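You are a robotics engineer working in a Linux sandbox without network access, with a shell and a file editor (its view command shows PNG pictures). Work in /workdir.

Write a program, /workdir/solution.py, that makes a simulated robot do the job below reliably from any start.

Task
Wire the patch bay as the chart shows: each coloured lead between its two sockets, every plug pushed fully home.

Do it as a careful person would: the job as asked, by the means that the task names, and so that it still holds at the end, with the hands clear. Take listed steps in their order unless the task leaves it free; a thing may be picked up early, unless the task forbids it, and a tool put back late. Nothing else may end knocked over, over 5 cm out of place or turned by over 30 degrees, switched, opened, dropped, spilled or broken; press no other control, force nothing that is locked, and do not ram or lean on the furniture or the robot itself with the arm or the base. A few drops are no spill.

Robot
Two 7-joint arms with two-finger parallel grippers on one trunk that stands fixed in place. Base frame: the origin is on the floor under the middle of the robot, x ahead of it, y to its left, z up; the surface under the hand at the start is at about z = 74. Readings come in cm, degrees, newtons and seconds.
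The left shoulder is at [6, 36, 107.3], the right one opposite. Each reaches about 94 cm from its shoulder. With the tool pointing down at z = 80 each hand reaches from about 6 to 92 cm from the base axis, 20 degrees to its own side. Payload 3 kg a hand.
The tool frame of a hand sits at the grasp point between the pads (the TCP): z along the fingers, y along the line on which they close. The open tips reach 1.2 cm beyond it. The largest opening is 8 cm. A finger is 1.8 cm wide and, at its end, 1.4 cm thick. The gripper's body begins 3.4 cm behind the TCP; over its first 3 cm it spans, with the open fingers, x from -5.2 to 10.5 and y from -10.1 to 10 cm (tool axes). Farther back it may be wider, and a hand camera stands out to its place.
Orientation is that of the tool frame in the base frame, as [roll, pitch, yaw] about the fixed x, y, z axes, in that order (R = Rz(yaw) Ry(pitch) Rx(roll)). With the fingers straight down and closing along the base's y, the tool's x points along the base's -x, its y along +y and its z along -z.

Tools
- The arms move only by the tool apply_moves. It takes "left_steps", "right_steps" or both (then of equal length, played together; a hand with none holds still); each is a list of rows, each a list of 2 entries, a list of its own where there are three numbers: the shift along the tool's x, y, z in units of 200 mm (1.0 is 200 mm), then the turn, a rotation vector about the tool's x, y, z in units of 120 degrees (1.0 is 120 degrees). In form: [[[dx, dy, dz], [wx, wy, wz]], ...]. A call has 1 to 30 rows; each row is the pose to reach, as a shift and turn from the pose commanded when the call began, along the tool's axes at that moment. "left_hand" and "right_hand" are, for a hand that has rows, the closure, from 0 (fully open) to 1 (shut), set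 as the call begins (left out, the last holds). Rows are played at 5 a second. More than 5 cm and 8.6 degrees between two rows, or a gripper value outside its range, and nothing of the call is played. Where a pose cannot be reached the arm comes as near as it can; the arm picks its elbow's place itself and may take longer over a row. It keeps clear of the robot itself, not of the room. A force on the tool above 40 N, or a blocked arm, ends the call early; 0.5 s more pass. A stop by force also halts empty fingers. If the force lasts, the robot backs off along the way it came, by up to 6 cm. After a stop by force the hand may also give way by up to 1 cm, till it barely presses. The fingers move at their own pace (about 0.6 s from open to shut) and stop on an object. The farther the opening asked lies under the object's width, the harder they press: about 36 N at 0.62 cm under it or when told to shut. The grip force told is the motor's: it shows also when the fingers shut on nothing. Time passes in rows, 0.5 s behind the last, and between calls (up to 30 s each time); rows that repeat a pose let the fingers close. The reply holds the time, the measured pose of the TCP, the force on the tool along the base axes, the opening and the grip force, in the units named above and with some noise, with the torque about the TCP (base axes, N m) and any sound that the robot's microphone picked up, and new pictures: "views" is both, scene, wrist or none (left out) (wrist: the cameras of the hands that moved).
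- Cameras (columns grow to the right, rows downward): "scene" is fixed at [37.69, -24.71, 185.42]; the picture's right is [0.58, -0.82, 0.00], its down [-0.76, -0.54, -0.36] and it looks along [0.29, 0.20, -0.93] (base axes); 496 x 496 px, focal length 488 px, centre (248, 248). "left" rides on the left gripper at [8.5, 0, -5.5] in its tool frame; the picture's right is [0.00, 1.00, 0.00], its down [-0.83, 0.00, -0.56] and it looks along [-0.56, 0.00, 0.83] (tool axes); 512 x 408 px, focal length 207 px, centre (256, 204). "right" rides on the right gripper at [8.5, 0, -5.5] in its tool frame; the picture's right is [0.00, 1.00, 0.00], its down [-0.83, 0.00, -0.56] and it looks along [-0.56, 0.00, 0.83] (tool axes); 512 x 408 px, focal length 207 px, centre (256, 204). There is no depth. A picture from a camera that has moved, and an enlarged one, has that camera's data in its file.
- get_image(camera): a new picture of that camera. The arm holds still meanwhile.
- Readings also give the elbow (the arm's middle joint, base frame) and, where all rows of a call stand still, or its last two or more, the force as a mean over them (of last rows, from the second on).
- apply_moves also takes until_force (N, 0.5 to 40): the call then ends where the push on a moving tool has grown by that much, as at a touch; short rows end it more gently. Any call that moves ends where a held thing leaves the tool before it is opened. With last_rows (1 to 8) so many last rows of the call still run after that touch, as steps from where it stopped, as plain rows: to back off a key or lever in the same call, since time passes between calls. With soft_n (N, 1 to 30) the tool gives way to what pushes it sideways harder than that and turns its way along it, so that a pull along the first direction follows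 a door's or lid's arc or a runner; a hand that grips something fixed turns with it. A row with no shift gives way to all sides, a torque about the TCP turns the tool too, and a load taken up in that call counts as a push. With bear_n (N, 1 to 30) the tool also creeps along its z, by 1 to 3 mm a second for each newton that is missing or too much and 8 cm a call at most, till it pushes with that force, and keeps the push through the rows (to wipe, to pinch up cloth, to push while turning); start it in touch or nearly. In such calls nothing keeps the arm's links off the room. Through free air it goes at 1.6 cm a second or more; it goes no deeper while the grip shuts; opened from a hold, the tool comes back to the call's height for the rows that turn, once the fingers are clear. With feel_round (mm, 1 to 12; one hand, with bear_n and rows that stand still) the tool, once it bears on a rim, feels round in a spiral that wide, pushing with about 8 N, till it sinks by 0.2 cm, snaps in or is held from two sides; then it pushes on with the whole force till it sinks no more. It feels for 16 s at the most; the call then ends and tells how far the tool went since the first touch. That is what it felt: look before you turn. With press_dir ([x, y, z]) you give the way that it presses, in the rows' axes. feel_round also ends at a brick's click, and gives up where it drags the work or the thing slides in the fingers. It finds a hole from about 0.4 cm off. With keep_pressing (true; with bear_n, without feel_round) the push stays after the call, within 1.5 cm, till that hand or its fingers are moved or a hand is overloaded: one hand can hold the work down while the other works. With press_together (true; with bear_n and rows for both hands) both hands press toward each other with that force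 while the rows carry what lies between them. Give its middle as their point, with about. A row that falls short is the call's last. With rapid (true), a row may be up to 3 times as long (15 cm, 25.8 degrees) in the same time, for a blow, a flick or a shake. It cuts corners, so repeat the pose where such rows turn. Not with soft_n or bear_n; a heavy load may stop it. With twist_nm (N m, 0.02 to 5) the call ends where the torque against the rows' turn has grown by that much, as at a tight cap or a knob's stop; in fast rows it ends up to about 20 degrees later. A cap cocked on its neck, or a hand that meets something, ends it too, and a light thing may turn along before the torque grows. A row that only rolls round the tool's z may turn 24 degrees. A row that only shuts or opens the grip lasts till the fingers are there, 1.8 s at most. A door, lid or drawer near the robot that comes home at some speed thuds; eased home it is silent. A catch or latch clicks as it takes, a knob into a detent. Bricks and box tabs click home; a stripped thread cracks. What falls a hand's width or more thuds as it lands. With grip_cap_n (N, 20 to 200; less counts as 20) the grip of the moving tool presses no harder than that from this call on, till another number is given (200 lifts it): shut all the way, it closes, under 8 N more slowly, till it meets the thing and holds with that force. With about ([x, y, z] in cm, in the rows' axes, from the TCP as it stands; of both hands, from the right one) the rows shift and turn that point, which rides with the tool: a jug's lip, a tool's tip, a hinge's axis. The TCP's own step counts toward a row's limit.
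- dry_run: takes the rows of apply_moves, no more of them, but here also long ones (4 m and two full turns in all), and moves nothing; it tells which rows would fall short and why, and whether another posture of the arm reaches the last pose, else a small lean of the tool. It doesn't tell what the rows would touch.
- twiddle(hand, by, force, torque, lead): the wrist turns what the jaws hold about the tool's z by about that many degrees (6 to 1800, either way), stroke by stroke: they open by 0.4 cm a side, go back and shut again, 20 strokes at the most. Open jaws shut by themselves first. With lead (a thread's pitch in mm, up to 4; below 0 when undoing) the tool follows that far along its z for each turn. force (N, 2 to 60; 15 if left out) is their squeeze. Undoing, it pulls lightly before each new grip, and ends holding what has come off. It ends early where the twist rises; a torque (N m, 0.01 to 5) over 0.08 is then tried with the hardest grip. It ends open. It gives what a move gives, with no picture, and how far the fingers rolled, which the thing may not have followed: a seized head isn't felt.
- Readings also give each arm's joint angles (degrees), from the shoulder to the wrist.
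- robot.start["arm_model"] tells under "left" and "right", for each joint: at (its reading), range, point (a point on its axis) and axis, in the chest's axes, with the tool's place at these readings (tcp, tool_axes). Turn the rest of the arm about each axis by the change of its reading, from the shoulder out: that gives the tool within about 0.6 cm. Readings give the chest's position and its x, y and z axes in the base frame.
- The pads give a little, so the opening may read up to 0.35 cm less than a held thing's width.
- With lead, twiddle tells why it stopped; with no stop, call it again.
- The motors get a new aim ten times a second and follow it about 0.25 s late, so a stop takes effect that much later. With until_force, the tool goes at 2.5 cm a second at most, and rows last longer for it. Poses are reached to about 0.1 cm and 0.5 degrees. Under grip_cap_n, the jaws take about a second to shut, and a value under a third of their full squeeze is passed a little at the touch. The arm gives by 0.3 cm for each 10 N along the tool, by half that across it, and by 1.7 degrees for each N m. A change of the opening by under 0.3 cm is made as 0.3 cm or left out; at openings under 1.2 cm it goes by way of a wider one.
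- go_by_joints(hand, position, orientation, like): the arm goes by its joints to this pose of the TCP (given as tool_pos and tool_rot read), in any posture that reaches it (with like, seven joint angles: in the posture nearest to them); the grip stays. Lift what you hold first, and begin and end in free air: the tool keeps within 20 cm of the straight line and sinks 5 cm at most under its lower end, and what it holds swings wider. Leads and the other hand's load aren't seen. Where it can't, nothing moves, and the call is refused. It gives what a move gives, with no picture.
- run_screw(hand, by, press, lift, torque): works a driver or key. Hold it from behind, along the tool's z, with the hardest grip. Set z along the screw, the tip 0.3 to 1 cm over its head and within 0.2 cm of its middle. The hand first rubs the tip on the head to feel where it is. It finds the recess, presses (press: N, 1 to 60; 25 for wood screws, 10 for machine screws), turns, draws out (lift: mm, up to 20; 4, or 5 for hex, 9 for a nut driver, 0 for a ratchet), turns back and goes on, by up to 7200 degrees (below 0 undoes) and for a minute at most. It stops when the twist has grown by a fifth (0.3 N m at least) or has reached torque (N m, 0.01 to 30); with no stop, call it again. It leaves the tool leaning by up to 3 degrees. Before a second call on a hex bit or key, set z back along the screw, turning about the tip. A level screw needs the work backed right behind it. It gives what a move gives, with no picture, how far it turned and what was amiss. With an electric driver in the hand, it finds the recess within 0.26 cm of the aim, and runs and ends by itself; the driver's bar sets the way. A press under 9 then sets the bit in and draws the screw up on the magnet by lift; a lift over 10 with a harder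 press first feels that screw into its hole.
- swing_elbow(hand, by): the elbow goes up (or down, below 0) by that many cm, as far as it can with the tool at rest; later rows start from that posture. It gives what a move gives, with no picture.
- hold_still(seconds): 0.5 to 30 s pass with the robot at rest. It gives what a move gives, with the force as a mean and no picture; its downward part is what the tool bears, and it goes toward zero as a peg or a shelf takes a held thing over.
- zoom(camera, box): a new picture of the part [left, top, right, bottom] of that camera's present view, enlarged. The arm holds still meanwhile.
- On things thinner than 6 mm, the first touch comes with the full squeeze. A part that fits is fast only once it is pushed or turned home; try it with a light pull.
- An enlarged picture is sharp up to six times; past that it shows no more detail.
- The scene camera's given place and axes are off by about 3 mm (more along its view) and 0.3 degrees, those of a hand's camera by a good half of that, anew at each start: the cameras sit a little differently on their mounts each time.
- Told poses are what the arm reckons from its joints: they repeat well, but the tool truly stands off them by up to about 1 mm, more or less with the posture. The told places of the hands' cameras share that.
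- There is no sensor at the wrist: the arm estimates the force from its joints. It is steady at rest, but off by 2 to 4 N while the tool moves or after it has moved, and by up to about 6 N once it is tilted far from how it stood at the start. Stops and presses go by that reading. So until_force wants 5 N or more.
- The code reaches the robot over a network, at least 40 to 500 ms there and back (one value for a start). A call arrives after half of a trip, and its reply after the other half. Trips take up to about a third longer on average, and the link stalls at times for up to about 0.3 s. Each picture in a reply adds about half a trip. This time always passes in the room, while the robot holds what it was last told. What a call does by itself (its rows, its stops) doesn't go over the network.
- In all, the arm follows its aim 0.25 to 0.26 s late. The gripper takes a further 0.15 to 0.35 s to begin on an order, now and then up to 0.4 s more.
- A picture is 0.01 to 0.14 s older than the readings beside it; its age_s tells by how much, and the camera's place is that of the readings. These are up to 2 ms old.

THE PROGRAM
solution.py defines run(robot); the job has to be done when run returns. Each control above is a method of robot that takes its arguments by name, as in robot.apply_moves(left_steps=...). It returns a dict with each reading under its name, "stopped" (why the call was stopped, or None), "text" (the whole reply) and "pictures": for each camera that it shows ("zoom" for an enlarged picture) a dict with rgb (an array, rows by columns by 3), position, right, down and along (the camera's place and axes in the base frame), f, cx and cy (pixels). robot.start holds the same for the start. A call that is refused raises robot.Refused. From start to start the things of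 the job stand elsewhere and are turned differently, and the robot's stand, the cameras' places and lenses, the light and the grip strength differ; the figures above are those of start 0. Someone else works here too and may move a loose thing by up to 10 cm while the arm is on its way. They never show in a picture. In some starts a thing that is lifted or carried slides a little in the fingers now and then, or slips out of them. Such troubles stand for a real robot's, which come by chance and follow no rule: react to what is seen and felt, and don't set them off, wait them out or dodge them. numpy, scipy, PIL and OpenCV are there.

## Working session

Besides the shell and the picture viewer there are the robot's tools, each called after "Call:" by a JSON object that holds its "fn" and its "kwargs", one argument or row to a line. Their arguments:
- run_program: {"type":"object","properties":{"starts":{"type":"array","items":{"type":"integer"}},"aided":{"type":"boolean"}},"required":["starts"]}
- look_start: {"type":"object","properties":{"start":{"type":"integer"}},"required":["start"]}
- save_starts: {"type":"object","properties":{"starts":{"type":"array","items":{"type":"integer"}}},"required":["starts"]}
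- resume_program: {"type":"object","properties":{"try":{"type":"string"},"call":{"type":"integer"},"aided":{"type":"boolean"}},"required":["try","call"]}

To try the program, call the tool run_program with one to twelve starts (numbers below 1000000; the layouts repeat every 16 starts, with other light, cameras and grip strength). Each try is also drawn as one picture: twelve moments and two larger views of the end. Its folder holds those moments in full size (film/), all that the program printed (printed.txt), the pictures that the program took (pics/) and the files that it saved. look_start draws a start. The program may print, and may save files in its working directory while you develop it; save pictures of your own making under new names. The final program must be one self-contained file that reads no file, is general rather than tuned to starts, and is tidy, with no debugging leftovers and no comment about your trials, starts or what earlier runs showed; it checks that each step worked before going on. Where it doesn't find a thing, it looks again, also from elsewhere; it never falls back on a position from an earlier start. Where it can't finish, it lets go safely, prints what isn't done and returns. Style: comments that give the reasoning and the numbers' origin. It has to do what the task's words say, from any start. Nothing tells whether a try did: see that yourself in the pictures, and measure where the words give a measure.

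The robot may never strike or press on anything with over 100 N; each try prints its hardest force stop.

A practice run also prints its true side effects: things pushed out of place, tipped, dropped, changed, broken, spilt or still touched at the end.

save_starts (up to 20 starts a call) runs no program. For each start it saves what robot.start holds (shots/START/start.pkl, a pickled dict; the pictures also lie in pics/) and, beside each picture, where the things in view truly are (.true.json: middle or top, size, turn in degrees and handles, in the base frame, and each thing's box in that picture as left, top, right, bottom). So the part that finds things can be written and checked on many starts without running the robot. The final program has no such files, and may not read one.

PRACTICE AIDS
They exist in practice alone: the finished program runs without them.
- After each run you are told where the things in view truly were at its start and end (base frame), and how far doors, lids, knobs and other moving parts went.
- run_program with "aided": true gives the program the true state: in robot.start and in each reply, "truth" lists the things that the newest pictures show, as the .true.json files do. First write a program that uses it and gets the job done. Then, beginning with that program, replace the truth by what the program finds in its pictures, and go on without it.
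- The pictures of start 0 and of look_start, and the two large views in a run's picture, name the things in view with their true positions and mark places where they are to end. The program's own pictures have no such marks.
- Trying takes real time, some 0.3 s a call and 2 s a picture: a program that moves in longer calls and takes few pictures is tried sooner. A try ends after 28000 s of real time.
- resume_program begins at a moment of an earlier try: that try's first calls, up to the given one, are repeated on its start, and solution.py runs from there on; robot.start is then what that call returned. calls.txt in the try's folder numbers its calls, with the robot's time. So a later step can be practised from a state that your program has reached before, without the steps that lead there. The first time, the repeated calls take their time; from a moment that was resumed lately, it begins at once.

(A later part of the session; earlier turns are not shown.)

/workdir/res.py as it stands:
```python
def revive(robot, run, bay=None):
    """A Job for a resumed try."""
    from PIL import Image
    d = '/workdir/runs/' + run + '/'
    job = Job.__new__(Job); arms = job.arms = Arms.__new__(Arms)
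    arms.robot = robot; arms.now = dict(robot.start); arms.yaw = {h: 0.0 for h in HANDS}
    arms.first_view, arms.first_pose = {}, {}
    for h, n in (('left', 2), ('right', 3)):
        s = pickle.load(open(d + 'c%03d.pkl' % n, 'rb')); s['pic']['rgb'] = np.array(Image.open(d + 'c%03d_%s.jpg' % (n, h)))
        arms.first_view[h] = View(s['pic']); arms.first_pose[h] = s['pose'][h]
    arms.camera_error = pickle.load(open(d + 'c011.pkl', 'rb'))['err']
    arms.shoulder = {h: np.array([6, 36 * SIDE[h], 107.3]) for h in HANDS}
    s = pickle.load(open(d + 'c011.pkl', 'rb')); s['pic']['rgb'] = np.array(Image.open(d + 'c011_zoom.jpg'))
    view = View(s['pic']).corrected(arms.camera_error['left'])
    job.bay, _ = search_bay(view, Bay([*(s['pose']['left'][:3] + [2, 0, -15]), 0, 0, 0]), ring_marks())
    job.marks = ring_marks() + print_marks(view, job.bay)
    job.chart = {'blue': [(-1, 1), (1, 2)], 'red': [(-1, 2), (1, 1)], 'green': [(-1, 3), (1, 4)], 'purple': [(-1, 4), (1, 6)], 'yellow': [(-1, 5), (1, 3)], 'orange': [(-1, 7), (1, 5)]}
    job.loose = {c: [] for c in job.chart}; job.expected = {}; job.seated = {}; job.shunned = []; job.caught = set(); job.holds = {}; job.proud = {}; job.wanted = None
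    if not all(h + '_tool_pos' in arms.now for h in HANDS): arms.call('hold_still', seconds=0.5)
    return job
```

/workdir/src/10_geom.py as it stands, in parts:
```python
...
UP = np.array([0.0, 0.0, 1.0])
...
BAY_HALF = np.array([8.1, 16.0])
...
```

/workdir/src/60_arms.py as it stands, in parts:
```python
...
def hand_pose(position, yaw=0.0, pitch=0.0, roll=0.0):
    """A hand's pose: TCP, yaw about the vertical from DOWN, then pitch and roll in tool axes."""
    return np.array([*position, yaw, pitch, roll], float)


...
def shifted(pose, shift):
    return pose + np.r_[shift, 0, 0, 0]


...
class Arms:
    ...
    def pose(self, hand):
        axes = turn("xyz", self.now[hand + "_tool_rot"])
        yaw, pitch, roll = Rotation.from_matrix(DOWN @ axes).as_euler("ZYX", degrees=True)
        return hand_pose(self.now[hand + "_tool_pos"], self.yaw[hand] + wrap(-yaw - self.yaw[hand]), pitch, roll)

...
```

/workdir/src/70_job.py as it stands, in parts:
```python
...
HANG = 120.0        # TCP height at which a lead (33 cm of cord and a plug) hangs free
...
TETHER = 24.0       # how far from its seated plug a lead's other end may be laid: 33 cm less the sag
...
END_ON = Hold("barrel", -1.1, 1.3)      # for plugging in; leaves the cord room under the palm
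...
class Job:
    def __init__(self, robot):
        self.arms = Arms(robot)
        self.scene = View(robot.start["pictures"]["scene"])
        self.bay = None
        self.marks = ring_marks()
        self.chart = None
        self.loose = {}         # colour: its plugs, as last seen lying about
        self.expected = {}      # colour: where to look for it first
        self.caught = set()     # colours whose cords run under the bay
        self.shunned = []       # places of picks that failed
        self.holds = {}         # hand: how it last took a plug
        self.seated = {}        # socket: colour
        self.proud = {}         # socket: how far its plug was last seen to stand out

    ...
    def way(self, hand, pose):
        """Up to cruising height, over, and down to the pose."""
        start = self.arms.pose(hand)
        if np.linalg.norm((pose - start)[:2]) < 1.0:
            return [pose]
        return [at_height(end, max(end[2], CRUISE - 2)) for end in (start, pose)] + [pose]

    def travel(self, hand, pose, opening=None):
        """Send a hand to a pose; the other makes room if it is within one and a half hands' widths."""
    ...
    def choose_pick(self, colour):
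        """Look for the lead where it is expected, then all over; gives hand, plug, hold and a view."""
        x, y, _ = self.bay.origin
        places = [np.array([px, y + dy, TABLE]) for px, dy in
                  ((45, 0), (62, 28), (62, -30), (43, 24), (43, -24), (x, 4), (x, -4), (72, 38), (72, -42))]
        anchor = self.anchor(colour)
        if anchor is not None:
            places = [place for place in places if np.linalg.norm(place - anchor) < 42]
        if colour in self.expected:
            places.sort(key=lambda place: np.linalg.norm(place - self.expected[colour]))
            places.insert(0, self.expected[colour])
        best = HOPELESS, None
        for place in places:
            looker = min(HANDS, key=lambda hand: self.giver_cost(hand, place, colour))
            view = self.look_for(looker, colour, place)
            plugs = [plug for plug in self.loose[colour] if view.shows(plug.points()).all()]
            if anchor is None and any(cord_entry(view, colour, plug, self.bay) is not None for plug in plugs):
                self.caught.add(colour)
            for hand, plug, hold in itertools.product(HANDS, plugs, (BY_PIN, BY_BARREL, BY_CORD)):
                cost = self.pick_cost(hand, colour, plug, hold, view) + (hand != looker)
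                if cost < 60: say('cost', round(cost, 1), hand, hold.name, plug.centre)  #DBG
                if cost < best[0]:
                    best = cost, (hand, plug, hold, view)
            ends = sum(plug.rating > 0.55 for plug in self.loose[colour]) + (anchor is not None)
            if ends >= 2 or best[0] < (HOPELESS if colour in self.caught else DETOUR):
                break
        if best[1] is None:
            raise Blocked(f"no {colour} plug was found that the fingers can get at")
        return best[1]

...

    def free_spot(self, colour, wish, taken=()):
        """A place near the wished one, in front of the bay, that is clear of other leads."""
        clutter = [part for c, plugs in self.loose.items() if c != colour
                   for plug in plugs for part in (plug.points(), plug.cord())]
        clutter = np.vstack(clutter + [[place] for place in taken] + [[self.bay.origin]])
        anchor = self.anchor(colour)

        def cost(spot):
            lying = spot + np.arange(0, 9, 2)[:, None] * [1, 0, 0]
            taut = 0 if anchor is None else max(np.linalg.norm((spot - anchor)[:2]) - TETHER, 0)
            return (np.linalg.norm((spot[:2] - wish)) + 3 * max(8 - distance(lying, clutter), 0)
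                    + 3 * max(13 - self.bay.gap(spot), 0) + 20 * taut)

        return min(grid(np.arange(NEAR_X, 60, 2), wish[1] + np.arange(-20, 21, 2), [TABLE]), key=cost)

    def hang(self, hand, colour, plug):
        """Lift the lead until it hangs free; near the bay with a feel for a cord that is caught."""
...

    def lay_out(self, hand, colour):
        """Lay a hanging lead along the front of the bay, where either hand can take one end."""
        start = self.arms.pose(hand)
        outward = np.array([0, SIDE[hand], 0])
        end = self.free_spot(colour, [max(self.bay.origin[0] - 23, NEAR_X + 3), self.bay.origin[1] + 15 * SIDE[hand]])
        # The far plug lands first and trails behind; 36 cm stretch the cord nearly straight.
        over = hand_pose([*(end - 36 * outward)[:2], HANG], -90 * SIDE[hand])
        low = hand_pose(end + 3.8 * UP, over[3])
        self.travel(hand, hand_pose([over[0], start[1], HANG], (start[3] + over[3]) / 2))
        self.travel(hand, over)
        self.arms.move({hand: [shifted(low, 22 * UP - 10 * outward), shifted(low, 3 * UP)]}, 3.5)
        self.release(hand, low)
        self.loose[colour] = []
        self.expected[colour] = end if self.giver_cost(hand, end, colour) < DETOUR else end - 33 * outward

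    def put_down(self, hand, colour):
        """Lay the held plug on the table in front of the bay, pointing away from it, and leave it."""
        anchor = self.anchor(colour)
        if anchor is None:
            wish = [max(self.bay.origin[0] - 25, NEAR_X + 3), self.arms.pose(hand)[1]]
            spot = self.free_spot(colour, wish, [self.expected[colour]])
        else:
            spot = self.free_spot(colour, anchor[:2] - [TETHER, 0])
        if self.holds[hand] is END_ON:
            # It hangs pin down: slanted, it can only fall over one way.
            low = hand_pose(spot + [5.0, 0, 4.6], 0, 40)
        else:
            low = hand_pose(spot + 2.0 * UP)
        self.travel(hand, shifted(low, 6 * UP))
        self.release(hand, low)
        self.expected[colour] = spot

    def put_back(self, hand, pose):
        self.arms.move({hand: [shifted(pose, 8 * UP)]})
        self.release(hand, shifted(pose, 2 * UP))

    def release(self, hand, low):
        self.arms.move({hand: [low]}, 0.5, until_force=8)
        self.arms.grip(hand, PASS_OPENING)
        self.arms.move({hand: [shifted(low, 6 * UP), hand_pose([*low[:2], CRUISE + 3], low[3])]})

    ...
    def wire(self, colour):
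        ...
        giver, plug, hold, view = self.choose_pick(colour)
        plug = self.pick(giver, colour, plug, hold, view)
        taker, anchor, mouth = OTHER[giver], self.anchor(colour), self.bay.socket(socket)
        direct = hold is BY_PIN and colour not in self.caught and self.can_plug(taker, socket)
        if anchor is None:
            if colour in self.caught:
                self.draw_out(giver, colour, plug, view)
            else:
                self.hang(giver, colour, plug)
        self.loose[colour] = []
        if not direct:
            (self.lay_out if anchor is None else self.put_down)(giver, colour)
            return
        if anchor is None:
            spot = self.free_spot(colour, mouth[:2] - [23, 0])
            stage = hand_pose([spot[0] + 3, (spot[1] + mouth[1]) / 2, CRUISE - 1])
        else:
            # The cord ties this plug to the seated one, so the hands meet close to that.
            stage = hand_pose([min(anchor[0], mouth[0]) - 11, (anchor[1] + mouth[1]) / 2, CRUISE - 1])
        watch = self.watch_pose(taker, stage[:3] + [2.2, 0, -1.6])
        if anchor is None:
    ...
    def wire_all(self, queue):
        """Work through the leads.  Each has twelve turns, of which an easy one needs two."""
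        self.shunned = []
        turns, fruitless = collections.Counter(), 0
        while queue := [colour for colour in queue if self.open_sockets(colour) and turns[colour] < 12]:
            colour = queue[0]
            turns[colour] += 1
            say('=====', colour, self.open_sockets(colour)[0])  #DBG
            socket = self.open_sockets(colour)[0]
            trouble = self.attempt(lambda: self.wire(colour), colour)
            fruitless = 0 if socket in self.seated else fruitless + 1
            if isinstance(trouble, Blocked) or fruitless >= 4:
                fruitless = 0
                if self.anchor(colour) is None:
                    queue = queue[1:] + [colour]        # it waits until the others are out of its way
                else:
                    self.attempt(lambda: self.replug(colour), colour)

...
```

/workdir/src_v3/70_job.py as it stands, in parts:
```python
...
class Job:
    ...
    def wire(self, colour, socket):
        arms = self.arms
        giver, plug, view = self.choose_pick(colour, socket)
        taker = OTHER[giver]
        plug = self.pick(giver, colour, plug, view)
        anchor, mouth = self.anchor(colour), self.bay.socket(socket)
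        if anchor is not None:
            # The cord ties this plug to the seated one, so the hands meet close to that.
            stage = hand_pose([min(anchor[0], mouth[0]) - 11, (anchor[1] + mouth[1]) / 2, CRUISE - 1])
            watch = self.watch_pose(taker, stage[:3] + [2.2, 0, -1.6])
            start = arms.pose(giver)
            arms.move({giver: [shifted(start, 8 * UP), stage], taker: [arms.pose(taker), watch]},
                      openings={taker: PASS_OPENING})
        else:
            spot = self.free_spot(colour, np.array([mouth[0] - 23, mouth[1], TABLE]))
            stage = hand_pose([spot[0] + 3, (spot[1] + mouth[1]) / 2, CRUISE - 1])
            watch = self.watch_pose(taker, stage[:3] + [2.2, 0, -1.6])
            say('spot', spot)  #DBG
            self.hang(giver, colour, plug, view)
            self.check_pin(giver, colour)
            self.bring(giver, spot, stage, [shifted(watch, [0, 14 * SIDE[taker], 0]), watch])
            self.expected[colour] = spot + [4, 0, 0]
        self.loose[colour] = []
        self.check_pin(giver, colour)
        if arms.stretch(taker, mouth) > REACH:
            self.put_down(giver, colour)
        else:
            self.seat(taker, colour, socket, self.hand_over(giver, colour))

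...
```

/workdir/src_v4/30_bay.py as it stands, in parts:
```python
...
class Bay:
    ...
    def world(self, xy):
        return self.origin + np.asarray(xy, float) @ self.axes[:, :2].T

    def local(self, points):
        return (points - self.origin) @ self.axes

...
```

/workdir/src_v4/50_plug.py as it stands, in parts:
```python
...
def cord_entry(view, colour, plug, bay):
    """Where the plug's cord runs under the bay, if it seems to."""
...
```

View /workdir/v/a.png

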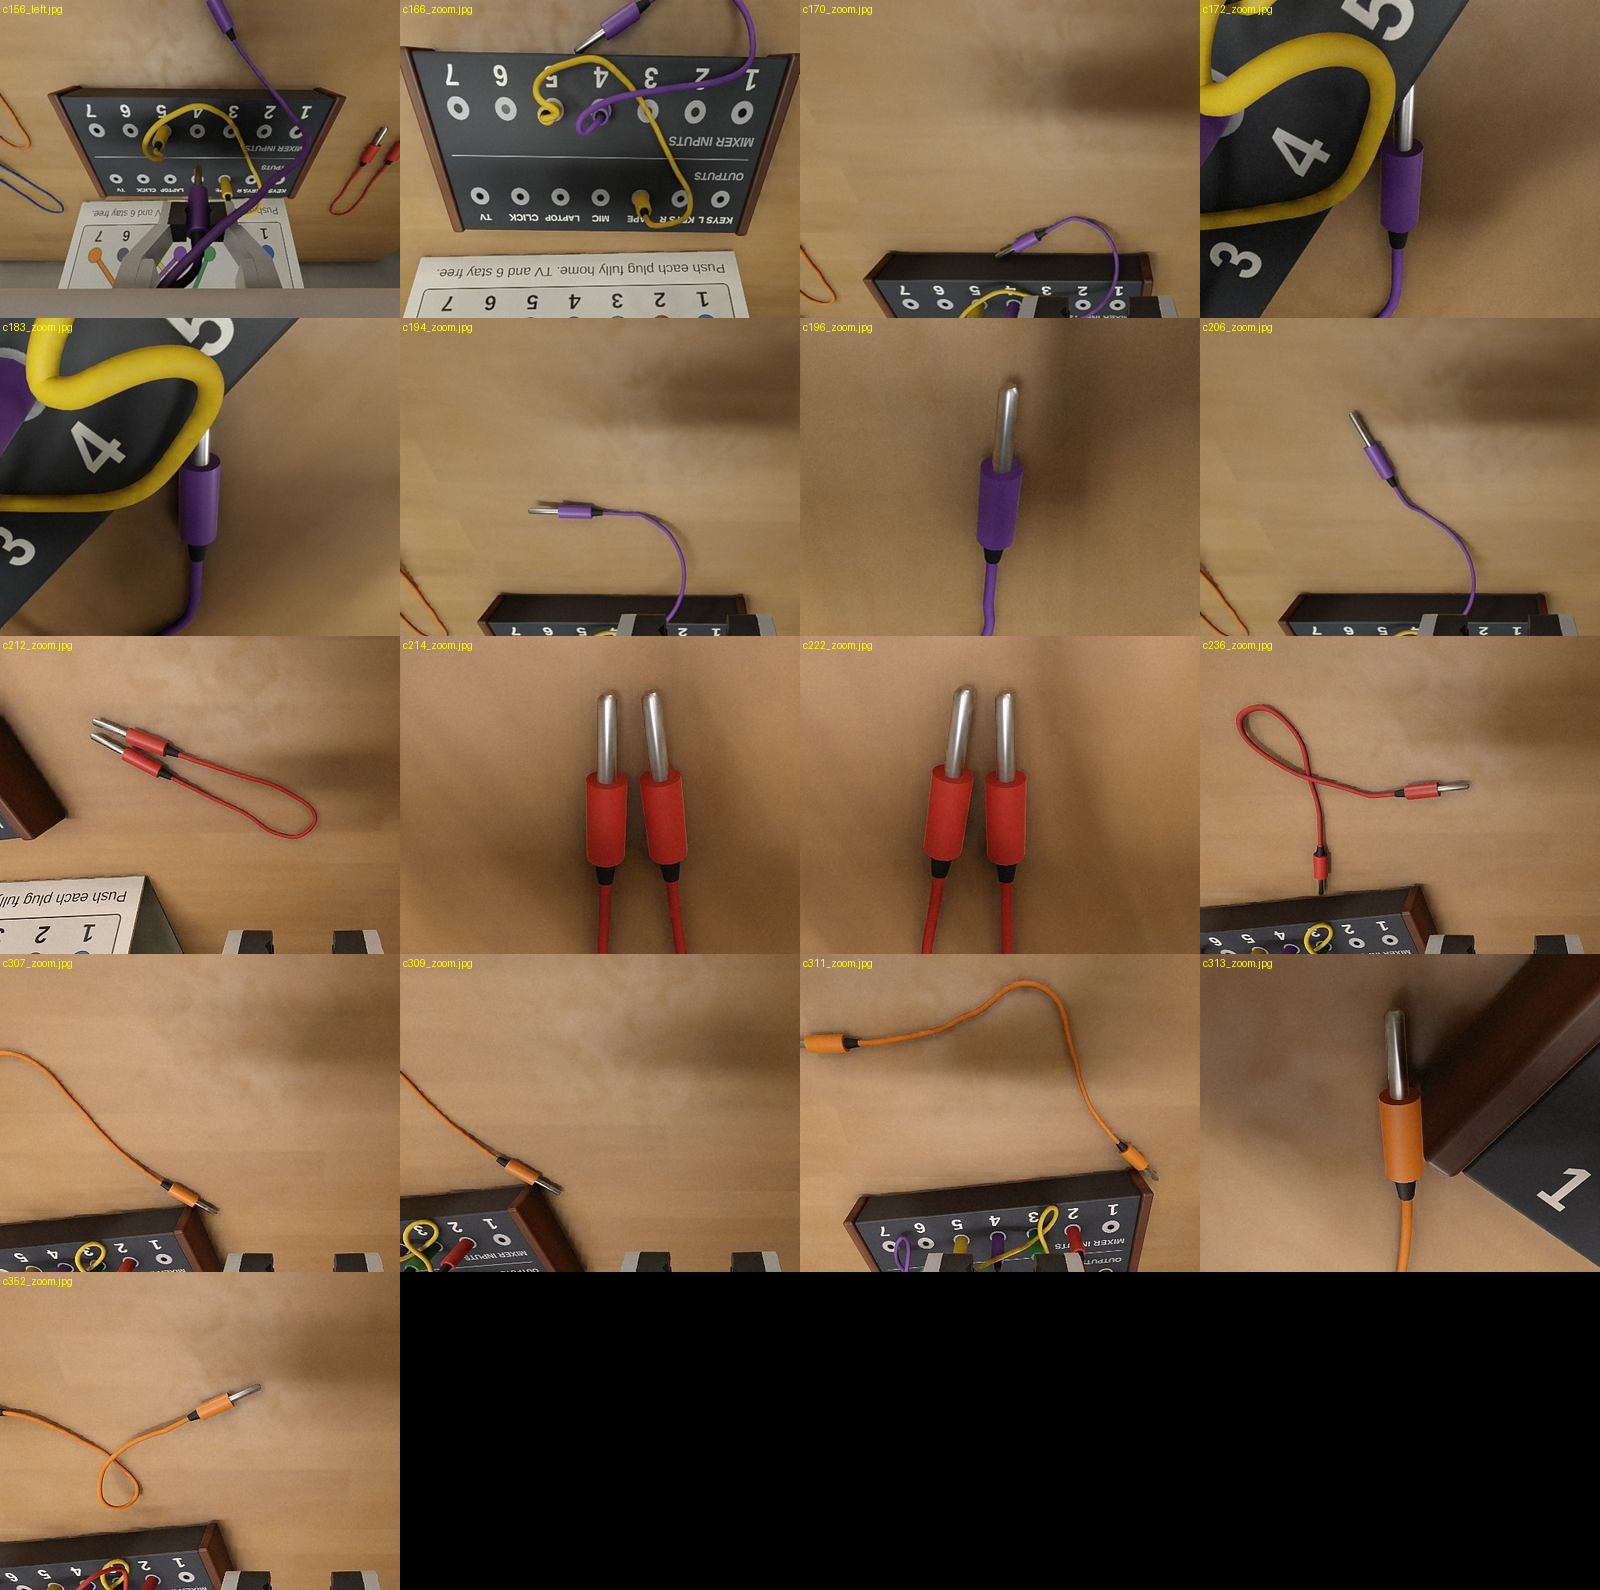

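```bash
cd /workdir && cat > ed.py <<'EOF'
def edit(p, pairs):
    s=open(p).read()
    for a,b in pairs:
        assert s.count(a)==1,(s.count(a),a)
        s=s.replace(a,b)
    open(p,'w').write(s)
EOF
python - <<'EOF'
from ed import edit
s=open('src/70_job.py').read()
i=s.index('    def lay_out(self'); j=s.index('    def put_back(self')
s=s[:i]+'''    def put_down(self, hand, colour):
        """Lay the held plug in front of the bay, pointing away from it, where either hand can take it."""
        anchor = self.anchor(colour)
        if anchor is None:
            # A slack cord curls and draws the far plug up to 15 cm aside.  So that one is set
            # down by the bay's corner, well away from the table's edge, and trails behind.
            side = 1 if self.bay.local(self.arms.pose(hand)[:3])[1] > 0 else -1
            corner = self.bay.world((BAY_HALF + [1, 9]) * [-1, side])
            self.travel(hand, hand_pose([*corner[:2], HANG]))
            spot = self.free_spot(colour, self.bay.world([-22, -3 * side])[:2])
        else:
            spot = self.free_spot(colour, anchor[:2] - [TETHER, 0])
        if self.holds[hand] is END_ON:
            # It hangs pin down: slanted, it can only fall over one way.
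            low = hand_pose(spot + [5.0, 0, 4.6], 0, 40)
        else:
            low = hand_pose(spot + 2.5 * UP)
        self.travel(hand, shifted(low, 6 * UP))
        self.release(hand, low)
        self.loose[colour], self.expected[colour] = [], spot

'''+s[j:]
open('src/70_job.py','w').write(s)
edit('src/70_job.py',[
('''            (self.lay_out if anchor is None else self.put_down)(giver, colour)
''','''            self.put_down(giver, colour)
'''),
('''    def free_spot(self, colour, wish, taken=()):''','''    def free_spot(self, colour, wish):'''),
('''np.vstack(clutter + [[place] for place in taken] + [[self.bay.origin]])''','''np.vstack([*clutter, self.bay.origin])'''),
('''        self.caught = set()     # colours whose cords run under the bay
''','''        self.caught = set()     # colours whose cords run under the bay
        self.lifted = set()     # colours whose leads have hung free
'''),
('''            if anchor is None and any(cord_entry(view, colour, plug, self.bay) is not None for plug in plugs):
''','''            entries = [cord_entry(view, colour, plug, self.bay) for plug in plugs]
            if colour not in self.lifted and any(entry is not None for entry in entries):
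'''),
('''                self.hang(giver, colour, plug)
''','''                self.hang(giver, colour, plug)
            self.lifted.add(colour)
'''),
('''            turns[colour] += 1
''',''),
('''            fruitless = 0 if socket in self.seated else fruitless + 1
''','''            turns[colour] += 4 if isinstance(trouble, Blocked) else 1
            fruitless = 0 if socket in self.seated else fruitless + 1
'''),
('''Each has twelve turns, of which an easy one needs two."""''','''Each has twelve turns: an easy one needs two, a vain search costs four."""'''),
])
EOF
sed -i 's/job.caught = set();/job.caught = set(); job.lifted = set();/' res.py; ./mk.sh; grep -n "def wire(" -A38 src/70_job.py
```

```text
1711 solution.py
695:    def wire(self, colour):
696-        """Bring one plug of the lead to its socket, or else to a place from where that can be done."""
697-        arms, socket = self.arms, self.open_sockets(colour)[0]
698-        giver, plug, hold, view = self.choose_pick(colour)
699-        plug = self.pick(giver, colour, plug, hold, view)
700-        taker, anchor, mouth = OTHER[giver], self.anchor(colour), self.bay.socket(socket)
701-        direct = hold is BY_PIN and colour not in self.caught and self.can_plug(taker, socket)
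702-        if anchor is None:
703-            if colour in self.caught:
704-                self.draw_out(giver, colour, plug, view)
705-            else:
706-                self.hang(giver, colour, plug)
707-            self.lifted.add(colour)
708-        self.loose[colour] = []
709-        if not direct:
710-            self.put_down(giver, colour)
711-            return
712-        if anchor is None:
713-            spot = self.free_spot(colour, mouth[:2] - [23, 0])
714-            stage = hand_pose([spot[0] + 3, (spot[1] + mouth[1]) / 2, CRUISE - 1])
715-        else:
716-            # The cord ties this plug to the seated one, so the hands meet close to that.
717-            stage = hand_pose([min(anchor[0], mouth[0]) - 11, (anchor[1] + mouth[1]) / 2, CRUISE - 1])
718-        watch = self.watch_pose(taker, stage[:3] + [2.2, 0, -1.6])
719-        if anchor is None:
720-            say('spot', spot)  #DBG
721-            self.bring(giver, spot, stage, [shifted(watch, [0, 14 * SIDE[taker], 0]), watch])
722-            self.expected[colour] = spot + [4, 0, 0]
723-        else:
724-            arms.move({giver: [shifted(arms.pose(giver), 8 * UP), stage], taker: [arms.pose(taker), watch]},
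725-                      openings={taker: PASS_OPENING})
726-        self.seat(taker, colour, socket, self.hand_over(giver, colour, self.slant(taker, socket)))
727-
728-    def replug(self, colour):
729-        """A lead's loose end can't be got at: pull its seated plug, which drags that end out,
730-        and lay it in front of the bay on the way back to the socket."""
731-        arms = self.arms
732-        socket = next(socket for socket in self.chart[colour] if socket in self.seated)
733-        hand = self.nearer_hand(socket)
```

```bash
cd /workdir && ls && wc -l src/*.py dbg.py solution.py && cat lg.sh mk.sh
```

```text
__pycache__
base.py
c1.py
c2.py
dbg.py
e1.py
e10.py
e11.py
e2.py
e20.py
e21.py
e22.py
e23.py
e24.py
e25.py
e26.py
e27.py
e3.py
e30.py
e4.py
e5.py
e6.py
e7.py
e8.py
e9.py
ed.py
h1.py
lg.sh
m1.py
m2.py
mk.sh
mont.py
pics
res.py
runs
shots
solution.py
src
src_v1
src_v2
src_v3
src_v4
start0
summ.py
t1.py
t10.py
t11.py
t12.py
t13.py
t14.py
t2.py
t3.py
t4.py
t5.py
t6.py
t7.py
t8.py
t9.py
tr.sh
v
x.py
    76 src/10_geom.py
    65 src/20_view.py
   168 src/30_bay.py
    63 src/40_chart.py
   272 src/50_plug.py
   153 src/60_arms.py
   888 src/70_job.py
    26 dbg.py
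  1711 solution.py
  3422 total
#!/bin/bash
# lg.sh run : the unusual lines of a log
python - "$@" <<'PY'
import re, sys
for run in sys.argv[1:]:
    print('#####', run); last = None; shown = None; n = 0
    for l in open('runs/%s/log.txt' % run):
        l = l.rstrip(); odd = False
        if '=====' in l:
            odd = last is not None and l.split('=====')[1] == last.split('=====')[1]; last = l; n += 1
        elif re.search('TROUBLE|HOOKED|UNSAFE|GAVE|soft|False (stop|None)|touched True|RECOVER|CHECK|grip (barrel|cord)', l): odd = True
        elif ' took ' in l: odd = not 1.2 < float(l.split('took')[1].split()[0]) < 1.37
        elif ' feel ' in l: odd = not 2.9 < float(l.split('depth')[1].split()[0]) < 3.35
        elif ' held ' in l:
            v = [float(x) for x in re.findall(r'-?[\d.]+(?:e-?\d+)?', l.split('held')[1])]
            odd = v[3] < 0.35 or (abs(v[2] - 90) > 6 or abs(v[0]) > 0.5 or abs(v[1] - 1.2) > 0.4 if v[2] > 44 and v[1] > 0 else abs(v[2]) > 15 or abs(v[1] + 3) > 0.45)
        if odd:
            if shown != last and l != last: print(last)
            shown = last; print(l[:190])
    print('cycles', n)
PY
#!/bin/bash
# mk.sh [extra.py]: development build
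cat src/*.py dbg.py $1 > solution.py; python -m py_compile solution.py && wc -l solution.py
```

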